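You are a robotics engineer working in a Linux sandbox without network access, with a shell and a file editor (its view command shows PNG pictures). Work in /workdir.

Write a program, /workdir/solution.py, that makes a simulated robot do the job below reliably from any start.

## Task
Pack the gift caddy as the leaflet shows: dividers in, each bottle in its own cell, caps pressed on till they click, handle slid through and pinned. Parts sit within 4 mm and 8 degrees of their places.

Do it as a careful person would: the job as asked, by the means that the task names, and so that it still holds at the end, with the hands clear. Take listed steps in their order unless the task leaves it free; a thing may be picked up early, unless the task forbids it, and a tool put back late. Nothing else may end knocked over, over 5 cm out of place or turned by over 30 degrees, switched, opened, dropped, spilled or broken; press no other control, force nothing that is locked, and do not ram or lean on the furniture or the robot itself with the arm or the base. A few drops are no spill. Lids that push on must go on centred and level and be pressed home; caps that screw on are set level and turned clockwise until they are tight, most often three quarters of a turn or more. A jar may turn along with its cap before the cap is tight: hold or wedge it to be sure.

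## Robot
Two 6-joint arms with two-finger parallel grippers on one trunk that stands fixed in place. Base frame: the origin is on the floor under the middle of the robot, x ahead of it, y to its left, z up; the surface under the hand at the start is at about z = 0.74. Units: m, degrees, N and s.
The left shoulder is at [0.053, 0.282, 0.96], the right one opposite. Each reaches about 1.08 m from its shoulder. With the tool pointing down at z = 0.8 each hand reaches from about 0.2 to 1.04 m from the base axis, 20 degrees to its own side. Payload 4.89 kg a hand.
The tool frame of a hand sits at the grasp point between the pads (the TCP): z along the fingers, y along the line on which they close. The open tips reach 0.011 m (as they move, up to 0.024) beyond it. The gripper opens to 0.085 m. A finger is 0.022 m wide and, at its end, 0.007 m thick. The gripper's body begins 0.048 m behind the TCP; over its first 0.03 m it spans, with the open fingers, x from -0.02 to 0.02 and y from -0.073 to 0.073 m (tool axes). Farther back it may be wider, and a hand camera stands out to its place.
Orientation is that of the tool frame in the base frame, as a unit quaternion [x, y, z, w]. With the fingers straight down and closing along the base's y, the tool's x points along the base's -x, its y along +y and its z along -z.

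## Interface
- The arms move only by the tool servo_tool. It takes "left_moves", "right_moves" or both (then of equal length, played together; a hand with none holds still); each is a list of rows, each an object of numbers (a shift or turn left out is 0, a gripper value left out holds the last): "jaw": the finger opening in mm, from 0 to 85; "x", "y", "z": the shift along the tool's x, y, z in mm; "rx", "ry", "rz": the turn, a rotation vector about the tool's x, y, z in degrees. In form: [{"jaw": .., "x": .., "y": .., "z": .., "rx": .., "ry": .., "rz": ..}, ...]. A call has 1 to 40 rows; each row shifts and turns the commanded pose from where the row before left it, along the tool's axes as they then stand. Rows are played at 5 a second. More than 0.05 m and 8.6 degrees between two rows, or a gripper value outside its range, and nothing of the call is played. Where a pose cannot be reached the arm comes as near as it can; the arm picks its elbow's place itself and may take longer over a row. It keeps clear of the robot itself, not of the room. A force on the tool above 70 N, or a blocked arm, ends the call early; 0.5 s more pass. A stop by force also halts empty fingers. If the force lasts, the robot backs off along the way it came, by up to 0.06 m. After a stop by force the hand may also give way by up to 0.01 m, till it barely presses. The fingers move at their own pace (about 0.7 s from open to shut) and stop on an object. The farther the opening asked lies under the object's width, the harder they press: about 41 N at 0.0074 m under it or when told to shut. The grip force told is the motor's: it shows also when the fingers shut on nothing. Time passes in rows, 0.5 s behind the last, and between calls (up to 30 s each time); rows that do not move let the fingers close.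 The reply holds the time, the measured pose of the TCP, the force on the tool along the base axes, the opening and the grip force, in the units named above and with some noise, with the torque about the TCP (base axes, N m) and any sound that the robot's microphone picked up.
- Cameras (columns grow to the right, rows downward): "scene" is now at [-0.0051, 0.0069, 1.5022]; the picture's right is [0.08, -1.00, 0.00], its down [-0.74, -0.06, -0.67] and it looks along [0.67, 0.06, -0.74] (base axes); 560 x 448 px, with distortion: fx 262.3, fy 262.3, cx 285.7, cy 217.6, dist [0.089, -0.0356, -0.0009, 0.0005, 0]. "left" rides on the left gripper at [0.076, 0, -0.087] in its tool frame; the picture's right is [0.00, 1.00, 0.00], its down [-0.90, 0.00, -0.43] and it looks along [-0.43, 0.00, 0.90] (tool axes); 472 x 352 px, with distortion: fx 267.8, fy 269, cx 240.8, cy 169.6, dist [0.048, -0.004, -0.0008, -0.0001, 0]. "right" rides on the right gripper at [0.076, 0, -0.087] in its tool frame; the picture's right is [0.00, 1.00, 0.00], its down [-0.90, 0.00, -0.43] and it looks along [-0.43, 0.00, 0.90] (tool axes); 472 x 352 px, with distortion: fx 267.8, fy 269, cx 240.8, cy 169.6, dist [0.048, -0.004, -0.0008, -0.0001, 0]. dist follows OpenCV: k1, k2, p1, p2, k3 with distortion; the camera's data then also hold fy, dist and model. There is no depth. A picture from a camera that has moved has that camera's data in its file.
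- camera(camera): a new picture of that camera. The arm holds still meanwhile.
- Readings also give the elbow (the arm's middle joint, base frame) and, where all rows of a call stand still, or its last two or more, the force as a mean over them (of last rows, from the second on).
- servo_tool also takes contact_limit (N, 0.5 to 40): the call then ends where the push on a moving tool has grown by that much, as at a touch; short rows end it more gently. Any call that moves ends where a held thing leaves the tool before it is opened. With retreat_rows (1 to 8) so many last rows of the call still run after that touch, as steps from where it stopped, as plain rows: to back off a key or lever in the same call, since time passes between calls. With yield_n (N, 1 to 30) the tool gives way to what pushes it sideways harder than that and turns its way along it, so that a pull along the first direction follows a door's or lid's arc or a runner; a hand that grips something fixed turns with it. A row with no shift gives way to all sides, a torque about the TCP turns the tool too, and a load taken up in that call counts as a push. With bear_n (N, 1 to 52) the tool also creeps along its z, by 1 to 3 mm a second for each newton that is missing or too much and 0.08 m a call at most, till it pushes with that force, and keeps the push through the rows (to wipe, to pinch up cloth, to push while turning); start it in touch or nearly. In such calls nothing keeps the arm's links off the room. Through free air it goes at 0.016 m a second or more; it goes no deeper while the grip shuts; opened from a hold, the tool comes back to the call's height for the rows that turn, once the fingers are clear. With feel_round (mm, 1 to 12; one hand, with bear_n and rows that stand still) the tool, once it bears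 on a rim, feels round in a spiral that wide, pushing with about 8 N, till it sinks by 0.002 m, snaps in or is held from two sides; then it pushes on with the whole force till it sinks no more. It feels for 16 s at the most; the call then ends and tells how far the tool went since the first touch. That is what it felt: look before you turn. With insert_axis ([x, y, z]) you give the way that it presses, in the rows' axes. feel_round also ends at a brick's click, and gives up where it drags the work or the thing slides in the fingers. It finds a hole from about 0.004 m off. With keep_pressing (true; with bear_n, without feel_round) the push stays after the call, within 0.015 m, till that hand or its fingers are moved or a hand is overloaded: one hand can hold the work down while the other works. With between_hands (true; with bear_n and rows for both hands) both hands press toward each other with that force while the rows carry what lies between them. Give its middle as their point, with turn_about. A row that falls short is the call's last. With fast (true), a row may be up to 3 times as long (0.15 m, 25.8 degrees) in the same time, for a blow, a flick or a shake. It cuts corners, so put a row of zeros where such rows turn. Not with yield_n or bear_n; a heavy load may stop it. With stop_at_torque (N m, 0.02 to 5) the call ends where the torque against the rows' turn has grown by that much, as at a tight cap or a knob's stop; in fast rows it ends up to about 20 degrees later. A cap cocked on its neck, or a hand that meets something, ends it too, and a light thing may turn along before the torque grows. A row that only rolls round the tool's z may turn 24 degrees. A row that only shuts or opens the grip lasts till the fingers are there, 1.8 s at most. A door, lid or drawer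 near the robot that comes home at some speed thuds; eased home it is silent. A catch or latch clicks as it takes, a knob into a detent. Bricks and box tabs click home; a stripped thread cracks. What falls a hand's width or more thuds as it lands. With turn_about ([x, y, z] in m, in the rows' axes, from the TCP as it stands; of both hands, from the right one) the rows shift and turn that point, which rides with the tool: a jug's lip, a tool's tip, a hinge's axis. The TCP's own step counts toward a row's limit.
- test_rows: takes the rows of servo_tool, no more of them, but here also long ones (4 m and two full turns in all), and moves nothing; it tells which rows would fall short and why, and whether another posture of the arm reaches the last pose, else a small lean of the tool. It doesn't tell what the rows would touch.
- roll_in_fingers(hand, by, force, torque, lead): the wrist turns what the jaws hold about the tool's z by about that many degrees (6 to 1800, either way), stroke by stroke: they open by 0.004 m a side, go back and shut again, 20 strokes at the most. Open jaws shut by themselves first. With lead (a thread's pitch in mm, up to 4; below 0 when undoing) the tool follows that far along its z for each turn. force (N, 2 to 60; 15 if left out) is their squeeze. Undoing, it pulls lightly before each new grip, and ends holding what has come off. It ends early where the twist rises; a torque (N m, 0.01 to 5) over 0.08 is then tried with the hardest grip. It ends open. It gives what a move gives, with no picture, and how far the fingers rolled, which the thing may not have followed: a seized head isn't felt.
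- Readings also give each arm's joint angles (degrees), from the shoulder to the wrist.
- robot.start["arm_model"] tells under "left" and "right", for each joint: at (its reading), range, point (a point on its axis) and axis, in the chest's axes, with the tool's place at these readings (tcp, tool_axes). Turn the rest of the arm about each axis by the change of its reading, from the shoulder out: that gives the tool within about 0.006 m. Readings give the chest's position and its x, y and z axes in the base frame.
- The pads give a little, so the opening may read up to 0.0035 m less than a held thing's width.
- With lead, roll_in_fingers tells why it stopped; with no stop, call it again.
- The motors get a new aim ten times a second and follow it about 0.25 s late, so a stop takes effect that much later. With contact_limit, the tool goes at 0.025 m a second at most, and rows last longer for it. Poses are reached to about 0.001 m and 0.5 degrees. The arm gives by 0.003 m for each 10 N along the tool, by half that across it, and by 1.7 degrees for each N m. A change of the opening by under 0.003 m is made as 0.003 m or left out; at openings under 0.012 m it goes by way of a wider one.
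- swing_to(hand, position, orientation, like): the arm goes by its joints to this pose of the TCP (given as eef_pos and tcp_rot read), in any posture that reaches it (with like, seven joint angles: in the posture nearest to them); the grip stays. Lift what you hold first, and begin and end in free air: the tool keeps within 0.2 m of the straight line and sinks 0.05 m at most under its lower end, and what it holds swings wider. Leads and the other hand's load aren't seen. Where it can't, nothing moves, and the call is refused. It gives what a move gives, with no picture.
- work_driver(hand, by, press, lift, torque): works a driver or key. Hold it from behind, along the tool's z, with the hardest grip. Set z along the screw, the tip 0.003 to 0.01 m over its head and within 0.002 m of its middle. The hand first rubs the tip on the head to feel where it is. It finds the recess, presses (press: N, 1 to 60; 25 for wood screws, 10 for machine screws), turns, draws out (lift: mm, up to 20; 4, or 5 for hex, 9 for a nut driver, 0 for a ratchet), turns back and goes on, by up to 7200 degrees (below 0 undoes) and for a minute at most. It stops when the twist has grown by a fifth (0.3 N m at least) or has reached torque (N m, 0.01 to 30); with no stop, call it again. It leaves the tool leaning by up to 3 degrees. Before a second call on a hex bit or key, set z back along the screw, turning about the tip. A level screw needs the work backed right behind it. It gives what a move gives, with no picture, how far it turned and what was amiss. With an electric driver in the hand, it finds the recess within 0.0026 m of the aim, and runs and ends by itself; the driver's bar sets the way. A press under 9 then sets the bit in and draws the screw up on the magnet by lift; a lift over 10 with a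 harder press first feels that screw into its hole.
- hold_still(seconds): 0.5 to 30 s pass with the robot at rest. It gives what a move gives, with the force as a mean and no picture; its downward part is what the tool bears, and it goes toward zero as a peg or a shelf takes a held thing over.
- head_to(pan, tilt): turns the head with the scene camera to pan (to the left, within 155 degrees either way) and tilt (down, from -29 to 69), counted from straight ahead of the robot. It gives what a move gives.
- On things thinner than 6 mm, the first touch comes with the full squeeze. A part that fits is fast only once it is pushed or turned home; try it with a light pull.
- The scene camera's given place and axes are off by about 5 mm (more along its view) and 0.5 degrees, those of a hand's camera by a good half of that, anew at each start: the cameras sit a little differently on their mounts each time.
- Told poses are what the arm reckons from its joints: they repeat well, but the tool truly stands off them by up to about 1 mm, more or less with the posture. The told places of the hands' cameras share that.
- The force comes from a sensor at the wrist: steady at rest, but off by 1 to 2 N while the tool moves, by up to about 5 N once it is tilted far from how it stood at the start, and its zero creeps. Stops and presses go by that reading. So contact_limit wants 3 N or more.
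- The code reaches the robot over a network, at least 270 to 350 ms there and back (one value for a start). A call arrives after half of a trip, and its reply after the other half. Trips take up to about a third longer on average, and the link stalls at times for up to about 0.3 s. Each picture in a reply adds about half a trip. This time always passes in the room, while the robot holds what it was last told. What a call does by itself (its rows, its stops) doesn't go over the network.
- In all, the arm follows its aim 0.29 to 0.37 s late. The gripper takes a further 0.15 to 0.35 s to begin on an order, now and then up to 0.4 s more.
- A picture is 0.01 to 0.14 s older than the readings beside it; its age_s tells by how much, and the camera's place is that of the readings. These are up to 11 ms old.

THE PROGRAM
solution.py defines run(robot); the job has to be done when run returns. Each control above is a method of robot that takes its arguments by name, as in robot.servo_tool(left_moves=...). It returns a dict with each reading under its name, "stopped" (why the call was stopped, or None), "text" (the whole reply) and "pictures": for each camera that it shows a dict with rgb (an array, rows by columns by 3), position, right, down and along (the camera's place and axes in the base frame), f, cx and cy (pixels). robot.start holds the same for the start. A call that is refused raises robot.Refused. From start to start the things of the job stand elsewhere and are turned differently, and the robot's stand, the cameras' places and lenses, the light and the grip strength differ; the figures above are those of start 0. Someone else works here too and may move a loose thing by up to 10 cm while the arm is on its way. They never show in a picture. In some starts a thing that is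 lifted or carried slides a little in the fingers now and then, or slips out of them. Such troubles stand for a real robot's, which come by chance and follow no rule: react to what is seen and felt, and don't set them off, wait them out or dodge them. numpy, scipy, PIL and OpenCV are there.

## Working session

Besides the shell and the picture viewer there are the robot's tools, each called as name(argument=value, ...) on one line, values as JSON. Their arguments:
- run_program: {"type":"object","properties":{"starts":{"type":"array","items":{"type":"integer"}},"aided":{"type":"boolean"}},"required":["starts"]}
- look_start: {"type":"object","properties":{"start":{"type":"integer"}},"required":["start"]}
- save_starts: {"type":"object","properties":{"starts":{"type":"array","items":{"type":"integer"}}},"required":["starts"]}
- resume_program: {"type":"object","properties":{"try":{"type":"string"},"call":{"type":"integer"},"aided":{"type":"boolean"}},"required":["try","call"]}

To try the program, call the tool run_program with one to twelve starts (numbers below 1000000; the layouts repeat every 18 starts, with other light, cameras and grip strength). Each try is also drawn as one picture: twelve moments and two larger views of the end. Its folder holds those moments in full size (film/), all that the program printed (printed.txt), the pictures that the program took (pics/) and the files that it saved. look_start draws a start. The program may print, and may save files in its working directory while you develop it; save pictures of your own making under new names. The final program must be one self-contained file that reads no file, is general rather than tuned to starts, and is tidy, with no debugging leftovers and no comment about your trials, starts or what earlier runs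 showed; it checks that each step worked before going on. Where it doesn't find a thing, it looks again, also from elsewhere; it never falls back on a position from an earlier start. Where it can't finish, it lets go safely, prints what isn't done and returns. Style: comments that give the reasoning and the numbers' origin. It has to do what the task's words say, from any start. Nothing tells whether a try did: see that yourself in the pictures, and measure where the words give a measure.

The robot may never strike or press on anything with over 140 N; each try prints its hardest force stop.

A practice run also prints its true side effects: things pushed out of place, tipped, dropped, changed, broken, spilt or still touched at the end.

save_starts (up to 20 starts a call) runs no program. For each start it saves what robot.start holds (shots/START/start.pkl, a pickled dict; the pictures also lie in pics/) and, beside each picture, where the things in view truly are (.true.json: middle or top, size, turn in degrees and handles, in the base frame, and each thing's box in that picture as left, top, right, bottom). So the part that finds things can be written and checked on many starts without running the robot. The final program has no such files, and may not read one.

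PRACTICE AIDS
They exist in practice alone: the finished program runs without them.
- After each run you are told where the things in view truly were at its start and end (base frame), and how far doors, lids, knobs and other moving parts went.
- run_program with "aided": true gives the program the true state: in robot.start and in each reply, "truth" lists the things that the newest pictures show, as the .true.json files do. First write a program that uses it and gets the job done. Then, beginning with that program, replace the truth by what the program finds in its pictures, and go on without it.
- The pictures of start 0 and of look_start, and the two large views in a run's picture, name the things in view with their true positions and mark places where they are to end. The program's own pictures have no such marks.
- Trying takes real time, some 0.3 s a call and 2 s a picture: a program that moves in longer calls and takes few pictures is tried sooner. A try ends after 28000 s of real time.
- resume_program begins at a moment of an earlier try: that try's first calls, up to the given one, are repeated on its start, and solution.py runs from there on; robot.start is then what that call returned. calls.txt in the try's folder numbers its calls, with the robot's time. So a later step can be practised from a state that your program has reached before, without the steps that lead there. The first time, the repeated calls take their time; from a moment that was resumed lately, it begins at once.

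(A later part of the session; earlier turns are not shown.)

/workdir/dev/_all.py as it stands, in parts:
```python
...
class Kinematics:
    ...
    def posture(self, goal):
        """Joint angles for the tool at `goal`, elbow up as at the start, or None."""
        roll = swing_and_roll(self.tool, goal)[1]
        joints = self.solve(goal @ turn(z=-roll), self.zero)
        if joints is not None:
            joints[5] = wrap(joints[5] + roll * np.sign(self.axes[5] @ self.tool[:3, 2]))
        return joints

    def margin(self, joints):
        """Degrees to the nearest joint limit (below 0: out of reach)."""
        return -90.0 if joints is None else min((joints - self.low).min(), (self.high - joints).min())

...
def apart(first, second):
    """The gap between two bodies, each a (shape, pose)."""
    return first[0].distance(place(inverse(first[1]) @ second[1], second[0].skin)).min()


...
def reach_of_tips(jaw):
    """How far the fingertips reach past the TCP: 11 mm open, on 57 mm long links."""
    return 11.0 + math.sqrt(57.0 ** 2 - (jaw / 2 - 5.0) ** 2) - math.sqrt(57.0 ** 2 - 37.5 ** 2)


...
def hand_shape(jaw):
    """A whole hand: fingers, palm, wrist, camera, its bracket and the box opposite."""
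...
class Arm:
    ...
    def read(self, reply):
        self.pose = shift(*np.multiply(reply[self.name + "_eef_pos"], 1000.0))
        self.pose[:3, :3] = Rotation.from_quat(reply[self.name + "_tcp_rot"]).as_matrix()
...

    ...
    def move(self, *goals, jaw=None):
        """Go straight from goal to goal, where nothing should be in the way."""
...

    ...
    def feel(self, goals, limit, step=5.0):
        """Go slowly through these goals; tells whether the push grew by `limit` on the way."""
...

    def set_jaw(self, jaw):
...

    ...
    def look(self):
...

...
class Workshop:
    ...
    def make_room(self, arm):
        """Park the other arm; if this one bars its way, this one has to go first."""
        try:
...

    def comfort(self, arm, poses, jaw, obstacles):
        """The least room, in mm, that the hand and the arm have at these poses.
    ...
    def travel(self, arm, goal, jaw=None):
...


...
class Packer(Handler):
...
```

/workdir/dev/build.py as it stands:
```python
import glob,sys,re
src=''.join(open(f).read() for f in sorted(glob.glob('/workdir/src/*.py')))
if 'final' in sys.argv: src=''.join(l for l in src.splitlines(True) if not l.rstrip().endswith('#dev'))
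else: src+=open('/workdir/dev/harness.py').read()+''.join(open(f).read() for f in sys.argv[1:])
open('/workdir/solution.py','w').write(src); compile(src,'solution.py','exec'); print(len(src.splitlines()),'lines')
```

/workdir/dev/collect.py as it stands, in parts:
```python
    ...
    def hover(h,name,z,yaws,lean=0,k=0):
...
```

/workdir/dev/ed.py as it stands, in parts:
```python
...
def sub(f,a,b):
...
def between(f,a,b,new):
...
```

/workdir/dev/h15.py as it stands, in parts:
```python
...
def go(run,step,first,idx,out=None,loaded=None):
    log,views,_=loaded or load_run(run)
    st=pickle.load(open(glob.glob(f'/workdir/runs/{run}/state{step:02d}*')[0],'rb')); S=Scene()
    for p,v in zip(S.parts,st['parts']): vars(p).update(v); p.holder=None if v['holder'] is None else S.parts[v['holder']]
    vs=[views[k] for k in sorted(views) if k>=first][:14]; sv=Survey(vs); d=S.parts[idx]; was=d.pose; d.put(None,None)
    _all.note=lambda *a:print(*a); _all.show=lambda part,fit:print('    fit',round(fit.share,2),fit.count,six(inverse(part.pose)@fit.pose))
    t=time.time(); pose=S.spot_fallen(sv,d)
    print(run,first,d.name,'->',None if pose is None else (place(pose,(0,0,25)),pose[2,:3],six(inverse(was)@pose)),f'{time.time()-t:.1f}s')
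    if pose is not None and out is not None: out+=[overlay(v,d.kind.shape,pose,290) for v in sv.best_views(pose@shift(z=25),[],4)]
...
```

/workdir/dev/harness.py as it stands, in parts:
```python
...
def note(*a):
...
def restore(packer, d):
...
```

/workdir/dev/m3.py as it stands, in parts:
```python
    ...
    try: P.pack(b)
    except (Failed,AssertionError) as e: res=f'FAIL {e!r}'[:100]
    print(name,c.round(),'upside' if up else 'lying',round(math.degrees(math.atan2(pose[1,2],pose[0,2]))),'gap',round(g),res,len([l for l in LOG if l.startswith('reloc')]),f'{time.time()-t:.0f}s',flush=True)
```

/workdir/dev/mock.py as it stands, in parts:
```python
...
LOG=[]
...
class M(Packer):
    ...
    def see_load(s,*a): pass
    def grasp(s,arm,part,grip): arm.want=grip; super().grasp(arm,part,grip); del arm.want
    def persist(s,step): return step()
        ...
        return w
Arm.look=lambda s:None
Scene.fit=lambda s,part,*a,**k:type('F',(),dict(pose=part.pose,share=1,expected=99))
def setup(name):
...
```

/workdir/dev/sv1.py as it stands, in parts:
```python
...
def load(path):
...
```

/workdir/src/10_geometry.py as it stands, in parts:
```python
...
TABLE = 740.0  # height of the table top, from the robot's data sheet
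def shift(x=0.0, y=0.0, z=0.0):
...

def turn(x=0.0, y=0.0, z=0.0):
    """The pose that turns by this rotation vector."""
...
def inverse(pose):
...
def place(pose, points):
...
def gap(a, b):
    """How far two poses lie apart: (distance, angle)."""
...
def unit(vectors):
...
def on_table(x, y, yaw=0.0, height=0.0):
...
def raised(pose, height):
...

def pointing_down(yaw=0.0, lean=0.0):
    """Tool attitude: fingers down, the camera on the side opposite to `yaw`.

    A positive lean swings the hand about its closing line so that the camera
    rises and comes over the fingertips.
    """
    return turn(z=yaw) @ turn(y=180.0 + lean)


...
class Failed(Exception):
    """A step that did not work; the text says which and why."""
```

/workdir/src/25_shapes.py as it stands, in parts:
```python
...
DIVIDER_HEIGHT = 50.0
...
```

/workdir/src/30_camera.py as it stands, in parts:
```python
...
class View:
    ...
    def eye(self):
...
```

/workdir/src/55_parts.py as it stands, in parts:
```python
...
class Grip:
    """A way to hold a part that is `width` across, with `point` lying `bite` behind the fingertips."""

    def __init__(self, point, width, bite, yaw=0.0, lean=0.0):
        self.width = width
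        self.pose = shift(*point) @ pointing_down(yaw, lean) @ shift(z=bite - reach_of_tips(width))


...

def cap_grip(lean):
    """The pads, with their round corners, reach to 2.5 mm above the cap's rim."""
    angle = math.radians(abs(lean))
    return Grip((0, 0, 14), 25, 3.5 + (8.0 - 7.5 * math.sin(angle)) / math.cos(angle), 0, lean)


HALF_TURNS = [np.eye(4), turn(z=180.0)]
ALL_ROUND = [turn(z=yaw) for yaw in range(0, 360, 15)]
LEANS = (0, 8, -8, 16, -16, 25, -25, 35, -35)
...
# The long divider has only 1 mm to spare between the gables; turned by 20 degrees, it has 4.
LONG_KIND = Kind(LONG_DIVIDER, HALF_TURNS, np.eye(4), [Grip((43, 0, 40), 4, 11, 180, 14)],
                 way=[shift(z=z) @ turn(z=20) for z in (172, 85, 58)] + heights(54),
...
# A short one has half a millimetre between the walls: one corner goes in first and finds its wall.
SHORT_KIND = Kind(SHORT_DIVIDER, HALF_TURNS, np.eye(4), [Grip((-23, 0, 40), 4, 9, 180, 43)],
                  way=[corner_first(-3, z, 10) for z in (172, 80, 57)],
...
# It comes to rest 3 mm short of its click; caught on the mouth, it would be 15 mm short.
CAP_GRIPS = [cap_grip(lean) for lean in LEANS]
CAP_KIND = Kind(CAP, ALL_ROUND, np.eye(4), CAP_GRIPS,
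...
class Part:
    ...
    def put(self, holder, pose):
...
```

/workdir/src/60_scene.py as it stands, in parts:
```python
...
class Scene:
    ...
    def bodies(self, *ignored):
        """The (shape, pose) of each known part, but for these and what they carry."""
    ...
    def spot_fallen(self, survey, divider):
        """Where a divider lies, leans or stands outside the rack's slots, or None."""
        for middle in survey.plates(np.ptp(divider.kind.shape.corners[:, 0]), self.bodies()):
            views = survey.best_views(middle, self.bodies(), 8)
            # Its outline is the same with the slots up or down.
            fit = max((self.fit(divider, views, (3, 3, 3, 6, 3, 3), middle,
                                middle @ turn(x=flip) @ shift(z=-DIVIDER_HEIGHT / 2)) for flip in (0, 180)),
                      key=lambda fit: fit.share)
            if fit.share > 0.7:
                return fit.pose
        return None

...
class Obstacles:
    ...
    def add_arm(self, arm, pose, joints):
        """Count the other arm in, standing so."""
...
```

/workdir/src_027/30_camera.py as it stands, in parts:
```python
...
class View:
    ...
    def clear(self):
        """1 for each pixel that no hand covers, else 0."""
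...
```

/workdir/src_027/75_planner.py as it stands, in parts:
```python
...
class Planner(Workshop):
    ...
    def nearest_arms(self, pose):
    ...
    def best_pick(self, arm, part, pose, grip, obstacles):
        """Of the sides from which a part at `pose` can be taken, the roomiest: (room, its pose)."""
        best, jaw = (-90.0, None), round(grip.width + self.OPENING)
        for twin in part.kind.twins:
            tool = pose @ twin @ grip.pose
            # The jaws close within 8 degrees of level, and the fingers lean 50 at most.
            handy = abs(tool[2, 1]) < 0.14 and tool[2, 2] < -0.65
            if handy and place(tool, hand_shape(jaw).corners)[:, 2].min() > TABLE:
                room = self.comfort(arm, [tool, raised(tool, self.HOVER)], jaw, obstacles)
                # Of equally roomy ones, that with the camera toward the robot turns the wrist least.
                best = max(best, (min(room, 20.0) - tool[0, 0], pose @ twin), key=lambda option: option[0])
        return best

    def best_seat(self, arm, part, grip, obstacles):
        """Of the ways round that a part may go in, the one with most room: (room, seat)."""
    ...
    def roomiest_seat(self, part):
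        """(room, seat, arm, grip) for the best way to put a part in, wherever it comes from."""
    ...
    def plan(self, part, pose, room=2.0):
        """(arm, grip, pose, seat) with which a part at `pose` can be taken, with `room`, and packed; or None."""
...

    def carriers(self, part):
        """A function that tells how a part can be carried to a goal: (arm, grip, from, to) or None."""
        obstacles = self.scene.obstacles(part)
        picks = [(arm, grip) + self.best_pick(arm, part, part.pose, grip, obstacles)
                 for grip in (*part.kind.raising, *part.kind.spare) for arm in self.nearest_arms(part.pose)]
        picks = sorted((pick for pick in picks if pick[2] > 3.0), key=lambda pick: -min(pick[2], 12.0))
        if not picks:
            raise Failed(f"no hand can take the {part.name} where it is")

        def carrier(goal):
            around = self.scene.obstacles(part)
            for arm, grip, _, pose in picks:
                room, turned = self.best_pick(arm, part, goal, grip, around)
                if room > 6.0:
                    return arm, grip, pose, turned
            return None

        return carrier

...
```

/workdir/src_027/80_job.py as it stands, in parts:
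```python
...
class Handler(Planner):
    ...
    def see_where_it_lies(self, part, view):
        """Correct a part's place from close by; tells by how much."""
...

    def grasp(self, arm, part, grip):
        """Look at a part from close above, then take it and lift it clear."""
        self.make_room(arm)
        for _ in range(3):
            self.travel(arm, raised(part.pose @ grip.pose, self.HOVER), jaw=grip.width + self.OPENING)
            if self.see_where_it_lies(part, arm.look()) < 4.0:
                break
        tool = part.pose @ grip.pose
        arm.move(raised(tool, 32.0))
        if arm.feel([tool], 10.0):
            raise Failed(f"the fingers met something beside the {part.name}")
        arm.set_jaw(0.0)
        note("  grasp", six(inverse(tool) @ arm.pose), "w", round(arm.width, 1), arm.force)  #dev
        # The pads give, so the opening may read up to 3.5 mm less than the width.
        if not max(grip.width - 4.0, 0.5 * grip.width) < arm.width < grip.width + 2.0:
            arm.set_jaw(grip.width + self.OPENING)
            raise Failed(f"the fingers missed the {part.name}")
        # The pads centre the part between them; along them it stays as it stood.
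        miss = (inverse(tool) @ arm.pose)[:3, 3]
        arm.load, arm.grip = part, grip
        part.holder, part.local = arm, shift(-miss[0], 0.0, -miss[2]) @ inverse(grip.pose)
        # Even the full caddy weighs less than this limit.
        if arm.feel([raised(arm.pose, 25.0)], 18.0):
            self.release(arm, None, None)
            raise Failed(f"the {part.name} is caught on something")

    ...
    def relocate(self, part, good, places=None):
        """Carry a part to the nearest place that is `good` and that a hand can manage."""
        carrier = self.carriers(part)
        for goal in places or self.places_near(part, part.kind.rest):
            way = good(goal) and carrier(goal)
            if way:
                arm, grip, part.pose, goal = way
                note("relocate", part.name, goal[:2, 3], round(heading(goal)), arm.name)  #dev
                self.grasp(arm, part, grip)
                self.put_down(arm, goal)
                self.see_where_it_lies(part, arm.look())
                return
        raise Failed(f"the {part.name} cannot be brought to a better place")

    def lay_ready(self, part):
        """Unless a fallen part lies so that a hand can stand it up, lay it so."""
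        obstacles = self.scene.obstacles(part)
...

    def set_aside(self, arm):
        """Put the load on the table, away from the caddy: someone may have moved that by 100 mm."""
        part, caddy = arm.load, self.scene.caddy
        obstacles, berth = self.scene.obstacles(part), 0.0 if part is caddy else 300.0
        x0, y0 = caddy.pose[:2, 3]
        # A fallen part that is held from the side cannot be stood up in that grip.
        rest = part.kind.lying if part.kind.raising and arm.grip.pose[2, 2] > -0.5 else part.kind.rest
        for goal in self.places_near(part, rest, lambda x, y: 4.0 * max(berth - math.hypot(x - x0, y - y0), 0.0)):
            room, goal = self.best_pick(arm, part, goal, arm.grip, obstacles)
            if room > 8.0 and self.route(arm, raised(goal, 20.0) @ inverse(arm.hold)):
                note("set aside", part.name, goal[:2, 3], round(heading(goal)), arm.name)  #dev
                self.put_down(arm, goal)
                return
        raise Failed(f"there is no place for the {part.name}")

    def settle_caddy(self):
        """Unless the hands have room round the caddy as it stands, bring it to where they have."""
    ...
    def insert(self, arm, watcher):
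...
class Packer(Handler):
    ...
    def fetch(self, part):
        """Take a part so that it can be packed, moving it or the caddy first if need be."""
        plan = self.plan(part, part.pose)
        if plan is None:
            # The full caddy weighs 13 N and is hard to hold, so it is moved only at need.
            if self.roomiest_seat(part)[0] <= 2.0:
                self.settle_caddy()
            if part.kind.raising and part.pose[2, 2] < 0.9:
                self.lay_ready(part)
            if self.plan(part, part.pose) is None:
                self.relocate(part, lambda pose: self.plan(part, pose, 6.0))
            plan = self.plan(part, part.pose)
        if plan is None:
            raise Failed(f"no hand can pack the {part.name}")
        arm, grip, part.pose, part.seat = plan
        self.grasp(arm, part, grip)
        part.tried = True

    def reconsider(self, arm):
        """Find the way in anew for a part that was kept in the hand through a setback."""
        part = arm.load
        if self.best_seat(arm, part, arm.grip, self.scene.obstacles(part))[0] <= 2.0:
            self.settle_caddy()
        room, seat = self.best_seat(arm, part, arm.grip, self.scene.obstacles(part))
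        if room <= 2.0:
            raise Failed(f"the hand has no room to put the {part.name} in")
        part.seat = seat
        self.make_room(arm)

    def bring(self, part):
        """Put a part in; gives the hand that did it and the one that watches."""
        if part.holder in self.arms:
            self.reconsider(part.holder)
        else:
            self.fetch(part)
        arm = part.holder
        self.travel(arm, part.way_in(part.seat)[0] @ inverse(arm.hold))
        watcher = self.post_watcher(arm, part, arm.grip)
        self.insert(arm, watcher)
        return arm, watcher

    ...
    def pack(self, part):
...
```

View /workdir/pics/a.png

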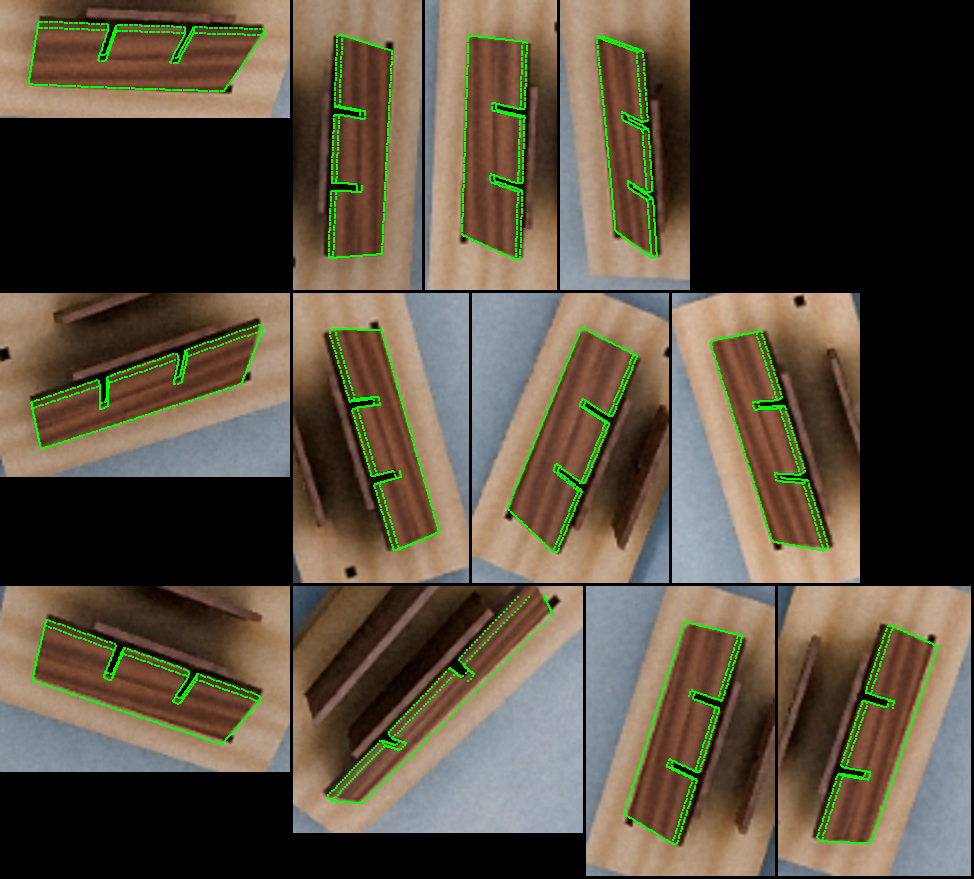

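```bash
cd /workdir && python3 - <<'E'
import sys; sys.path.insert(0,'dev')
from ed import *
sub('60_scene.py','''            if fit.share > 0.7:
                return fit.pose
''','''            slotted = any(np.less(gap(self.rack.pose @ slot @ twin, fit.pose), (4.0, 6.0)).all()
                          for slot in SLOTS for twin in HALF_TURNS)
            if fit.share > 0.65 and not slotted:
                return fit.pose
''')
sub('10_geometry.py','''def pointing_down(''','''def drawn_back(tool, way):
    """The tool moved so far upward as it can without moving across its jaws."""
    return shift(*(way * unit((0.0, 0.0, 1.0) - tool[2, 1] * tool[:3, 1]))) @ tool


def pointing_down(''')
sub('55_parts.py','''    def __init__(self, point, width, bite, yaw=0.0, lean=0.0):
        self.width = width
        self.pose = shift(*point) @ pointing_down(yaw, lean) @ shift(z=bite - reach_of_tips(width))
''','''    def __init__(self, point, width, bite, yaw=0.0, lean=0.0, roll=0.0):
        self.width = width
        self.pose = shift(*point) @ turn(x=roll) @ pointing_down(yaw, lean) @ shift(z=bite - reach_of_tips(width))
''')
between('55_parts.py','def cap_grip(lean):','HALF_TURNS =','''def bite_for(depth, lean):
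    """The bite with which the leaning pads, with their round corners, reach `depth` below the point."""
    angle = math.radians(abs(lean))
    return 3.5 + (depth - 3.5 - 7.5 * math.sin(angle)) / math.cos(angle)


def end_grips(end):
    """Grips near the end of a fallen divider: by its edges if it lies flat, else by its faces at a corner."""
    return ([Grip((end - 14, 0, 25), DIVIDER_HEIGHT, bite_for(1.7, lean), yaw, lean, roll)
             for lean in (0, 20, -20) for yaw in (180, 0) for roll in (90, -90)]
            + [Grip((end - 8, 0, 41 if lean < 90 else 9), 4, 8, yaw, lean if yaw == 0 else -lean)
               for lean in range(0, 181, 20) for yaw in (0, 180)])


''')
sub('55_parts.py','''CAP_GRIPS = [cap_grip(lean) for lean in LEANS]''','''CAP_GRIPS = [Grip((0, 0, 14), 25, bite_for(11.5, lean), 0, lean) for lean in LEANS]''')
sub('55_parts.py','''[Grip((43, 0, 40), 4, 11, 180, 14)],''','''[Grip((43, 0, 40), 4, 11, 180, 14)], end_grips(67),''')
sub('55_parts.py','''[Grip((-23, 0, 40), 4, 9, 180, 43)],''','''[Grip((-23, 0, 40), 4, 9, 180, 43)], end_grips(44),''')
sub('75_planner.py','''            handy = abs(tool[2, 1]) < 0.14 and tool[2, 2] < -0.65
            if handy and place(tool, hand_shape(jaw).corners)[:, 2].min() > TABLE:
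                room = self.comfort(arm, [tool, raised(tool, self.HOVER)], jaw, obstacles)
''','''            # A fallen divider has to be taken as it leans, at up to 60.
            handy = tool[2, 2] < -0.5 if part in self.scene.dividers else abs(tool[2, 1]) < 0.14 and tool[2, 2] < -0.65
            if handy and place(tool, hand_shape(jaw).corners)[:, 2].min() > TABLE:
                room = self.comfort(arm, [tool, drawn_back(tool, self.HOVER)], jaw, obstacles)
''')
between('75_planner.py','    def carriers(self, part):','        def carrier(goal):','''    def picks(self, part):
        """(arm, grip, room, its pose) for each way to lift a part as it lies, the roomiest first."""
        obstacles = self.scene.obstacles(part)
        picks = [(arm, grip) + self.best_pick(arm, part, part.pose, grip, obstacles)
                 for grip in (*part.kind.raising, *part.kind.spare) for arm in self.nearest_arms(part.pose)]
        picks = sorted((pick for pick in picks if pick[2] > 3.0), key=lambda pick: -min(pick[2], 12.0))
        if not picks:
            raise Failed(f"no hand can take the {part.name} where it is")
        return picks

    def meeting(self, giver, part, held):
        """Where a hand, at `held` on a divider, can pass it to the other: (its tool's pose, the divider's) or None."""
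        taker, grip = self.other(giver), part.kind.grips[0]
        for yaw, twin in itertools.product((0, 25, -25, 50, -50), part.kind.twins):
            # Well above the caddy, both hands lean alike, each toward its own shoulder.
            taken, pose = twin @ grip.pose, np.eye(4)
            axes = unit(np.array([taken[:3, 2] - held[:3, 2], taken[:3, 2] + held[:3, 2]]))
            pose[:3, :3] = Rotation.align_vectors([(0, giver.side, 0), (0, 0, -1)], axes)[0].as_matrix()
            pose = on_table(600.0, 0.0, yaw, 290.0) @ pose
            joints = giver.kinematics.posture(pose @ held)
            if giver.kinematics.margin(joints) > 10.0:
                obstacles = self.scene.obstacles(part).add_arm(giver, pose @ held, joints)
                tools = [pose @ taken, drawn_back(pose @ taken, self.HOVER)]
                jaw = round(grip.width + self.OPENING)
                if (self.comfort(taker, tools, jaw, obstacles) > 6.0
                        and len(self.side_looks(taker, tools[0], jaw, obstacles)) > 1):
                    return pose @ held, pose @ twin
        return None

    def side_looks(self, arm, tool, jaw, obstacles):
        """The free ones of three poses from which the camera sees what the fingers will take at `tool`."""
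        poses = [tool @ turn(x=swing) @ shift(z=-90.0) for swing in (30, -30, 0)]
        return [pose for pose in poses if pose[2, 2] < -0.5 and self.comfort(arm, [pose], jaw, obstacles) > 10.0]

    def carriers(self, part):
        """A function that tells how a part can be carried to a goal: (arm, grip, from, to) or None."""
        picks = self.picks(part)

''')
between('80_job.py','    def grasp(self, arm, part, grip):','''        if arm.feel([tool], 10.0):''','''    def hover(self, arm, part, grip):
        """Come close above a part and measure it from there, anew if it was not where it was thought."""
        for _ in range(3):
            self.travel(arm, raised(part.pose @ grip.pose, self.HOVER), jaw=grip.width + self.OPENING)
            if self.see_where_it_lies(part, arm.look()) < 4.0:
                break

    def hover_askew(self, arm, part, grip):
        """The same for a divider that may be tilted in any way, which takes pictures from the sides too."""
        other, jaw, views = self.other(arm), round(grip.width + self.OPENING), []
        obstacles = self.scene.obstacles(part).add_arm(other, other.pose, other.joints)
        for pose in self.side_looks(arm, part.pose @ grip.pose, jaw, obstacles):
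            self.travel(arm, pose, jaw)
            views.append(arm.look())
            views[-1].hands.append((hand_shape(other.jaw), other.pose))
        fit = self.scene.fit(part, views, (4, 4, 4, 5, 5, 4), part.pose @ shift(z=DIVIDER_HEIGHT / 2))
        if fit.share < 0.5:
            raise Failed(f"the {part.name} is not where it was")
        part.pose = fit.pose

    def close_on(self, arm, part, grip):
        tool = part.pose @ grip.pose
        arm.move(drawn_back(tool, 32.0))
''')
sub('80_job.py','''        # Even the full caddy weighs less than this limit.
''','''
    def grasp(self, arm, part, grip):
        """Look at a part from close by, then take it and lift it clear."""
        self.make_room(arm)
        if part in self.scene.dividers and part.holder is None:
            self.hover_askew(arm, part, grip)
        else:
            self.hover(arm, part, grip)
        self.close_on(arm, part, grip)
        # Even the full caddy weighs less than this limit.
''')
sub('80_job.py','''    def set_aside(self, arm):''','''    def pick_up(self, part):
        """Lift a fallen divider by one end, so that the other hand has room to take it over."""
        for arm, grip, _, pose in self.picks(part):
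            if self.meeting(arm, part, grip.pose):
                note("pick up", arm.name, part.kind.spare.index(grip))  #dev
                part.pose = pose
                self.grasp(arm, part, grip)
                return
        raise Failed(f"no hand can take the {part.name} so as to pass it on")

    def hand_over(self, giver):
        """Pass a divider to the other hand, which takes it in the grip that it is packed with."""
        part, taker = giver.load, self.other(giver)
        meeting = self.meeting(giver, part, inverse(giver.hold))
        if meeting is None:
            raise Failed(f"the hands have no room to pass the {part.name}")
        tool, pose = meeting
        part.local = inverse(tool) @ pose
        self.make_room(giver)
        self.travel(giver, tool)
        self.hover_askew(taker, part, part.kind.grips[0])
        self.close_on(taker, part, part.kind.grips[0])
        giver.load = None
        giver.set_jaw(giver.grip.width + self.OPENING)
        giver.move(giver.pose @ shift(z=-self.HOVER))

    def set_aside(self, arm):''')
sub('80_job.py','''        plan = self.plan(part, part.pose)
        if plan is None:
            # The full caddy weighs 13 N and is hard to hold, so it is moved only at need.
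            if self.roomiest_seat(part)[0] <= 2.0:
                self.settle_caddy()
''','''        plan = self.plan(part, part.pose)
        if plan is None:
            # The full caddy weighs 13 N and is hard to hold, so it is moved only at need.
            if self.roomiest_seat(part)[0] <= 2.0:
                self.settle_caddy()
            if part in self.scene.dividers and self.plan(part, part.pose) is None:
                self.pick_up(part)
                self.reconsider(part)
                return
''')
between('80_job.py','''        self.grasp(arm, part, grip)
        part.tried = True
''','''        if self.best_seat(arm, part, arm.grip''','''        self.grasp(arm, part, grip)

    def reconsider(self, part):
        """Find the way in for a divider that was picked up anyhow, or kept in the hand through a setback."""
        if part.holder.grip not in part.kind.grips:
            self.hand_over(part.holder)
        arm = part.holder
''')
sub('80_job.py','''            self.reconsider(part.holder)
        else:
            self.fetch(part)
        arm = part.holder
''','''            self.reconsider(part)
        else:
            self.fetch(part)
        arm, part.tried = part.holder, True
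''')
p='dev/mock.py'; s=open(p).read()
s=s.replace("    def grasp(s,arm,part,grip): arm.want=grip; super().grasp(arm,part,grip); del arm.want","    def close_on(s,arm,part,grip): arm.want=grip; super().close_on(arm,part,grip); del arm.want")
s=s.replace("Arm.look=lambda s:None","Arm.look=lambda s:type('V',(),dict(hands=[]))")
open(p,'w').write(s)
E
cd dev; cat > m5.py <<'E'
"""m5.py N seed : random fallen poses of dividers, planning only"""
from mock import *
import random
N=int(sys.argv[1]); rng=random.Random(int(sys.argv[2])); runs=sorted(glob.glob('/workdir/runs/027_start*')); k=0
kinds=sys.argv[3].split(',') if len(sys.argv)>3 and sys.argv[3]!='-v' else ['flat','flat','rack','end','edge','lean','ramp','side']
while k<N:
    d=rng.choice(runs); step=rng.choice((2,3,4)); fs=glob.glob(d+f'/state{step:02d}*')
    if not fs: continue
    name=d.split('/')[-1]; P=setup(name); S=P.scene; restore(P,pickle.load(open(fs[0],'rb'))); b=S.dividers[step-2]; L=67 if step==2 else 44
    kind=kinds[k%len(kinds)]; mid=shift(z=-25); flip=turn(x=rng.choice((0,180)))
    u=rng.random()**2; c=(1-u)*b.pose[:2,3]+u*S.caddy.pose[:2,3]+[rng.gauss(0,50),rng.gauss(0,50)]; yaw=rng.uniform(-180,180); s=rng.choice((-1,1))
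    if kind=='flat': pose=on_table(*c,yaw,2)@turn(x=90)@flip@mid
    if kind=='end': pose=on_table(*c,yaw,L)@turn(y=90)@flip@mid
    if kind=='edge': pose=on_table(*c,yaw,25)@flip@mid
    if kind=='rack': pose=S.rack.pose@shift(rng.gauss(0,20),rng.uniform(-50,50),22.01)@turn(z=rng.gauss(0,15))@turn(x=90)@flip@mid
    if kind=='lean':
        if step==4: continue
        y=S.dividers[step-1].local[1,3] if step==3 else 0; s=np.sign(b.local[1,3]-y); t=rng.uniform(20,50)
        pose=S.rack.pose@shift(rng.gauss(0,8),y+s*(4.6+min(50*math.sin(math.radians(t)),35*math.tan(math.radians(t))+1.5)),21.6)@turn(x=s*t)
    if kind=='ramp':
        t=math.degrees(math.asin(20/rng.uniform(1.1*L,2*L))); pose=S.rack.pose@turn(z=90+90*s)@shift(100+20/math.tan(math.radians(t))+.5,rng.uniform(-30,30),2.1)@turn(y=t)@shift(x=-L)@turn(x=90)@flip@mid
    if kind=='side':
        t=rng.uniform(25,50); pose=S.rack.pose@turn(z=90+90*s)@shift(rng.gauss(0,20),58+20/math.tan(math.radians(t))+2,2.1)@turn(x=90-t)@shift(z=25)@flip@mid
    g=min(apart(o,(b.kind.shape,pose)) for o in S.bodies(b)); c=place(pose,(0,0,25))
    if g<-.3 or not 450<c[0]<950: continue
    k+=1; b.put(None,pose); LOG.clear(); t=time.time(); res='ok'; P.setbacks=1
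    try: P.pack(b)
    except (Failed,AssertionError) as e: res=f'FAIL {e!r}'[:80]+' | '+LOG[-1][:60]
    print(name[-2:],step,kind,c.round(),'gap',round(g),res,[l for l in LOG if l.startswith('pick')],P.blind,f'{time.time()-t:.0f}s',flush=True)
E
timeout 550 python3 m5.py 40 1
```

```text
86 4 flat [692. 382. 742.] gap 0 ok ['pick up left 10'] [] 1s
81 3 flat [604. 194. 742.] gap 0 ok ['pick up left 8'] [] 1s
87 2 rack [569. 328. 762.] gap 4 ok ['pick up left 1'] [] 1s
83 4 end [546. 338. 784.] gap 1 ok [] [] 1s
90 4 edge [630. 302. 765.] gap 13 ok [] [] 1s
83 3 lean [620. 335. 782.] gap 0 FAIL Failed('no hand can take the short divider where it is') | plan short divider 2.0 None [] [] 0s
89 4 ramp [632. 598. 753.] gap 4 ok ['pick up left 0'] [] 1s
84 2 side [460. 439. 755.] gap 1 FAIL Failed('no hand can take the long divider where it is') | plan long divider 2.0 None [] [] 0s
83 3 flat [617. -68. 742.] gap 0 ok ['pick up right 9'] [] 1s
88 2 flat [720. 264. 742.] gap 0 ok ['pick up left 6'] [] 1s
84 3 rack [571. 455. 762.] gap 0 ok ['pick up left 4'] [] 1s
89 4 end [554. 439. 784.] gap 0 ok [] [] 1s
80 2 edge [686. 229. 765.] gap 7 ok [] [] 1s
85 3 lean [566. 452. 784.] gap 1 ok ['pick up left 16'] [] 1s
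87 4 ramp [582. 458. 753.] gap 2 ok ['pick up left 0'] [] 1s
87 2 side [577. 307. 760.] gap 4 FAIL Failed('no hand can take the long divider where it is') | plan long divider 2.0 None [] [] 0s
89 4 flat [588. 465. 742.] gap 0 FAIL Failed('no hand can take the short divider where it is') | plan short divider 2.0 None [] [] 0s
89 4 flat [732. 352. 742.] gap 0 ok ['pick up left 1'] [] 1s
84 3 rack [557. 491. 762.] gap 0 ok ['pick up left 1'] [] 1s
90 3 end [476. 368. 784.] gap 50 ok [] [] 1s
83 3 edge [ 629. -101.  765.] gap 15 FAIL Failed('no hand can take the short divider where it is') | plan short divider 2.0 None [] [] 0s
80 2 lean [577. 466. 785.] gap 1 ok [] [] 1s
88 2 ramp [709. 574. 752.] gap 4 ok ['pick up left 0'] [] 1s
91 4 side [729. 481. 759.] gap 4 FAIL Failed('no hand can take the short divider where it is') | plan short divider 2.0 None [] [] 0s
89 3 flat [548. 339. 742.] gap 7 FAIL Failed('no hand can take the short divider where it is') | plan short divider 2.0 None [] [] 0s
87 4 flat [507. 183. 742.] gap 12 ok ['pick up left 3'] [] 1s
90 3 rack [600. 464. 762.] gap 0 ok ['pick up left 2'] [] 1s
84 4 end [510. 300. 784.] gap 19 ok [] [] 1s
85 4 edge [516. 454. 765.] gap 10 ok [] [] 1s
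91 2 lean [678. 499. 783.] gap 1 ok ['pick up left 17'] ['long divider'] 1s
84 2 ramp [545. 581. 754.] gap 0 ok ['pick up left 1'] [] 1s
88 2 side [772. 418. 755.] gap 1 FAIL Failed('no hand can take the long divider where it is') | plan long divider 2.0 None [] [] 0s
83 3 flat [538. 209. 742.] gap 11 ok ['pick up left 0'] [] 1s
87 4 flat [534. 114. 742.] gap 11 ok ['pick up left 2'] [] 1s
85 4 rack [583. 453. 762.] gap 0 ok ['pick up left 0'] [] 1s
88 2 end [635. 298. 807.] gap 4 ok ['pick up right 17'] [] 1s
80 2 edge [636. 428. 765.] gap 13 ok [] [] 1s
81 3 lean [546. 462. 778.] gap 0 FAIL Failed('no hand can take the short divider where it is') | plan short divider 2.0 None [] [] 0s
90 3 ramp [577. 314. 756.] gap 0 ok ['pick up left 8'] [] 1s
86 3 side [525. 408. 757.] gap 1 FAIL Failed('no hand can take the short divider where it is') | plan short divider 2.0 None [] [] 0s
```

```bash
cd /workdir; cat > dev/x_stop.py <<'E'

_steps = Packer.steps
Packer.steps = lambda self: _steps(self)[:5] + [self.clear_hands]
E
python3 dev/resume.py 027_start88 2 call=73 lost=2 dev/x_stop.py
```

```text
2327 lines
resume 027_start88 call 73
```

resume_program(try="027_start88", call=73)

```text
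start 88: the program ran to its end; ended at 353 s after 134 calls; force stops 1, the hardest at 91 N; side effects: none; picture: runs/028_start88/film.png
truly, at the start (base frame, m): gift caddy middle [0.812, 0.118, 0.825], turned -136.0 degrees; long divider middle [0.734, 0.406, 0.771], turned -93.0 degrees; short divider middle [0.699, 0.407, 0.771], turned -93.0 degrees; short divider middle [0.664, 0.409, 0.771], turned -93.0 degrees; purple soy miniature middle [0.718, -0.128, 0.802], turned -148.0 degrees; red chilli oil miniature middle [0.795, -0.303, 0.802], turned -50.0 degrees; yellow sesame oil miniature middle [0.83, -0.071, 0.802], turned 153.0 degrees; blue vinegar miniature middle [0.689, -0.267, 0.802], turned -165.0 degrees; green pepper oil miniature middle [0.852, -0.159, 0.802], turned -54.0 degrees; white rice wine miniature middle [0.641, -0.137, 0.802], turned -17.0 degrees; caddy handle middle [0.881, 0.461, 0.748], turned 133.0 degrees; handle pin middle [0.722, 0.257, 0.749], turned 59.0 degrees; gift cap middle [0.963, -0.108, 0.75], turned 71.0 degrees; gift cap middle [0.874, -0.351, 0.75], turned -47.0 degrees; gift cap middle [0.738, -0.025, 0.75], turned 174.0 degrees; gift cap middle [0.62, -0.214, 0.75], turned -40.0 degrees
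truly, at the end (base frame, m): gift caddy middle [0.671, 0.124, 0.825], turned -73.0 degrees; long divider middle [0.717, 0.402, 0.776], turned -92.0 degrees; short divider middle [0.697, 0.407, 0.771], turned -93.0 degrees; short divider middle [0.664, 0.409, 0.771], turned -93.0 degrees; purple soy miniature middle [0.718, -0.128, 0.802], turned -148.0 degrees; red chilli oil miniature middle [0.795, -0.303, 0.802], turned -50.0 degrees; yellow sesame oil miniature middle [0.83, -0.071, 0.802], turned 153.0 degrees; blue vinegar miniature middle [0.689, -0.267, 0.802], turned -165.0 degrees; green pepper oil miniature middle [0.852, -0.159, 0.802], turned -54.0 degrees; white rice wine miniature middle [0.641, -0.137, 0.802], turned -17.0 degrees; caddy handle middle [0.881, 0.461, 0.748], turned 133.0 degrees; handle pin middle [0.722, 0.257, 0.749], turned 59.0 degrees; gift cap middle [0.963, -0.108, 0.75], turned 71.0 degrees; gift cap middle [0.874, -0.351, 0.75], turned -47.0 degrees; gift cap middle [0.738, -0.025, 0.75], turned 174.0 degrees; gift cap middle [0.62, -0.214, 0.75], turned -40.0 degrees
Setback: the long divider is not to be seen.
Setback: the long divider is not where it was.
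Setback: no hand can take the long divider so as to pass it on.
Setback: the fingers met something beside the long divider.
Setback: no hand can take the long divider so as to pass it on.
Setback: no hand can take the long divider so as to pass it on.
EXC Failed('a step failed 6 times') call 207
```

```bash
cd /workdir && grep -v "fit[0-9]* \(cap\|.* bottle\|handle\|pin\|rack\)" runs/028_start88/log.txt | cut -c1-190 | head -90
```

```text
[73 0s] === step 2
[73 0s] TROUBLE the long divider is not to be seen
[76 0s]   travel left [ 450.  490. 1080.] room 40 h 185 False [0. 0.]
[76 0s]   travel right [ 450. -490. 1080.] room 40 h 0 False [0. 0.]
[76 0s]   travel left [ 450.  490. 1080.] room 40 h 185 False [0. 0.]
[99 184s]     fit1 caddy 0.86/1674 moved [-0.3 -0.4  0.   0.   0.  -0.4] spread [0.1 0.1 0.  0.  0.  0. ]
[99 184s]   plate 0.87 -0.63 291 [720.4 403.4 776.4]
[99 184s]     fit17 long divider 0.90/1376 moved [ 0.1  0.7  1.9  7.6  1.5 -1.6] spread [0.1 0.2 0.2 0.3 0.2 0.2]
[99 184s]     fit18 long divider 0.75/997 moved [ 1.4  6.  -1.4  7.1 -1.6  1.8] spread [0.1 0.3 0.3 0.7 0.2 0.2]
[99 184s] survey: missing []
[99 184s] plan long divider 2.0 None
[99 184s] plan long divider 2.0 None
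[99 184s] pick up left 17
[99 184s]     fit19 long divider 0.00/0 moved [ 0. -0. -0.  0. -0. -0.] spread [4. 4. 4. 5. 5. 4.]
[99 184s] TROUBLE the long divider is not where it was
[102 184s]   travel left [ 450.  490. 1080.] room 40 h 0 False [0. 0.]
[102 184s]   travel right [ 450. -490. 1080.] room 40 h 0 False [0. 0.]
[124 220s]     fit20 caddy 0.86/1656 moved [0.  0.1 0.  0.  0.  0. ] spread [0.1 0.1 0.  0.  0.  0. ]
[124 220s]     fit22 long divider 0.00/0 moved [ 0. -0. -0.  0. -0. -0.] spread [4.  4.  0.  0.  0.  3.4]
[124 220s]   plate 0.86 -0.63 232 [720.9 403.3 775. ]
[124 220s]     fit37 long divider 0.84/1415 moved [-1.4 -0.7  1.5  4.   3.9 -1.9] spread [0.1 0.3 0.3 0.6 0.2 0.2]
[124 220s]     fit38 long divider 0.72/1129 moved [ 2.7  4.3 -1.2  3.  -4.8  2.4] spread [0.1 0.3 0.3 0.6 0.3 0.2]
[124 220s] survey: missing []
[124 220s] plan long divider 2.0 None
[124 220s] plan long divider 2.0 None
[124 220s] TROUBLE no hand can take the long divider so as to pass it on
[127 220s]   travel left [ 450.  490. 1080.] room 40 h 0 False [0. 0.]
[127 220s]   travel right [ 450. -490. 1080.] room 40 h 0 False [0. 0.]
[149 256s]     fit39 caddy 0.87/1710 moved [-0.1 -0.1  0.   0.   0.   0. ] spread [0.1 0.1 0.  0.  0.  0. ]
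[149 256s]     fit41 long divider 0.00/0 moved [ 0. -0.  0. -0. -0. -0.] spread [4.  4.  0.  0.  0.  3.4]
[149 256s]   plate 0.86 -0.63 267 [720.8 403.  774.5]
[149 256s]     fit56 long divider 0.82/1403 moved [-0.   0.9  1.7  4.7  1.2 -1.4] spread [0.1 0.3 0.3 0.7 0.2 0.2]
[149 256s]     fit57 long divider 0.68/1069 moved [ 1.9  3.2 -2.2  2.6 -3.   1.9] spread [0.1 0.3 0.3 0.6 0.3 0.2]
[149 256s] survey: missing []
[149 256s] plan long divider 2.0 None
[149 256s] plan long divider 2.0 None
[149 256s] pick up left 17
[149 256s]   travel left [686.5 283.1 869.7] room 18 h 185 False [0. 0.]
[151 268s]     fit58 long divider 0.92/220 moved [-1.8  1.4  1.3  5.3 -0.7  0.3] spread [1.6 0.7 0.8 0.4 0.4 0.2]
[153 272s]    said ['stops so far: 1, the hardest at 91 N']
[153 272s]    stop left stopped in row 3 (left hand): the force on the tool passed its limit at 91  [-0.7  0.   3.1]
[153 272s] TROUBLE the fingers met something beside the long divider
[156 272s]   travel left [ 450.  490. 1080.] room 19 h 185 False [0. 0.]
[156 272s]   travel right [ 450. -490. 1080.] room 40 h 0 False [0. 0.]
[156 272s]   travel left [ 450.  490. 1080.] room 19 h 185 False [0. 0.]
[157 278s]    said ['stops so far: 1, the hardest at 91 N']
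[158 280s]    said ['stops so far: 1, the hardest at 91 N']
[161 284s]    said ['stops so far: 1, the hardest at 91 N']
[164 287s]    said ['stops so far: 1, the hardest at 91 N']
[167 290s]    said ['stops so far: 1, the hardest at 91 N']
[170 294s]    said ['stops so far: 1, the hardest at 91 N']
[173 298s]    said ['stops so far: 1, the hardest at 91 N']
[176 301s]    said ['stops so far: 1, the hardest at 91 N']
[179 304s]    said ['stops so far: 1, the hardest at 91 N']
[179 304s]     fit59 caddy 0.35/678 moved [-3.1 -2.7  0.   0.   0.   0.5] spread [0.1 0.2 0.  0.  0.  0.1]
[179 304s]     fit61 long divider 0.00/0 moved [ 0.  0. -0. -0. -0.  0.] spread [4.  4.  0.  0.  0.  3.4]
[179 304s]     fit76 caddy 0.94/2343 moved [ 0.8 -0.3  0.   0.   0.  -0.8] spread [0.  0.1 0.  0.  0.  0. ]
[179 304s]     fit77 caddy 0.94/2344 moved [-0.8  0.3  0.   0.   0.  -0.8] spread [0.  0.1 0.  0.  0.  0. ]
[179 304s]   spot caddy 0.6 0.94 2344 [672.  125.2]
[179 304s]     fit78 caddy 0.42/589 moved [ 3.7 -3.7  0.   0.   0.   5.3] spread [0.2 0.1 0.  0.  0.  0.2]
[179 304s]     fit79 caddy 0.42/584 moved [-4.2  3.9  0.   0.   0.   5.4] spread [0.2 0.1 0.  0.  0.  0.2]
[179 304s]   spot caddy 0.25 0.42 589 [1110.7 -101.3]
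[179 304s]     fit80 caddy 0.22/496 moved [-1.1 -7.6  0.   0.   0.  -0.3] spread [0.1 0.2 0.  0.  0.  0.2]
[179 304s]     fit81 caddy 0.23/521 moved [ 1.   8.1  0.   0.   0.  -0.2] spread [0.1 0.2 0.  0.  0.  0.2]
[179 304s]   spot caddy 0.24 0.23 521 [482.  162.9]
[179 304s]     fit82 caddy 0.44/503 moved [-4.9 10.6  0.   0.   0.  -6.8] spread [0.3 0.2 0.  0.  0.  0.1]
[179 304s]     fit83 caddy 0.44/503 moved [  4.9 -10.6   0.    0.    0.   -6.8] spread [0.3 0.2 0.  0.  0.  0.1]
[179 304s]   spot caddy 0.24 0.44 503 [1135.   188.7]
[179 304s]   plate 0.88 -0.64 344 [720.6 403.6 775.9]
[179 304s]     fit84 long divider 0.80/1488 moved [ 0.4  0.5  1.1 -4.1 -2.5 -1.4] spread [0.1 0.3 0.3 0.6 0.2 0.2]
[179 304s]     fit85 long divider 0.73/1849 moved [-2.3 -2.8 -2.9 -5.6  1.3  1.9] spread [0.1 0.2 0.2 0.2 0.2 0.2]
[179 304s] survey: missing []
[179 304s] plan long divider 2.0 None
[179 304s] plan long divider 2.0 None
[179 304s] TROUBLE no hand can take the long divider so as to pass it on
[182 304s]   travel left [ 450.  490. 1080.] room 40 h 0 False [0. 0.]
[182 304s]   travel right [ 450. -490. 1080.] room 40 h 0 False [0. 0.]
[183 320s]    said ['stops so far: 1, the hardest at 91 N']
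[186 324s]    said ['stops so far: 1, the hardest at 91 N']
[189 327s]    said ['stops so far: 1, the hardest at 91 N']
[192 330s]    said ['stops so far: 1, the hardest at 91 N']
[195 334s]    said ['stops so far: 1, the hardest at 91 N']
[198 338s]    said ['stops so far: 1, the hardest at 91 N']
[201 341s]    said ['stops so far: 1, the hardest at 91 N']
[204 344s]    said ['stops so far: 1, the hardest at 91 N']
[204 344s]     fit86 caddy 0.94/2365 moved [ 0. -0.  0.  0.  0. -0.] spread [0.  0.1 0.  0.  0.  0. ]
[204 344s]     fit88 long divider 0.00/0 moved [ 0. -0. -0.  0.  0.  0.] spread [4.  4.  0.  0.  0.  3.4]
[204 344s]   plate 0.88 -0.64 241 [720.6 403.1 775.2]
[204 344s]     fit103 long divider 0.81/1486 moved [-1.5 -0.4  1.1  4.4  3.3 -1.8] spread [0.1 0.3 0.3 0.6 0.2 0.2]
[204 344s]     fit104 long divider 0.74/1106 moved [ 0.8  5.6 -2.3  8.3 -0.9  2. ] spread [0.1 0.3 0.3 0.6 0.2 0.2]
```

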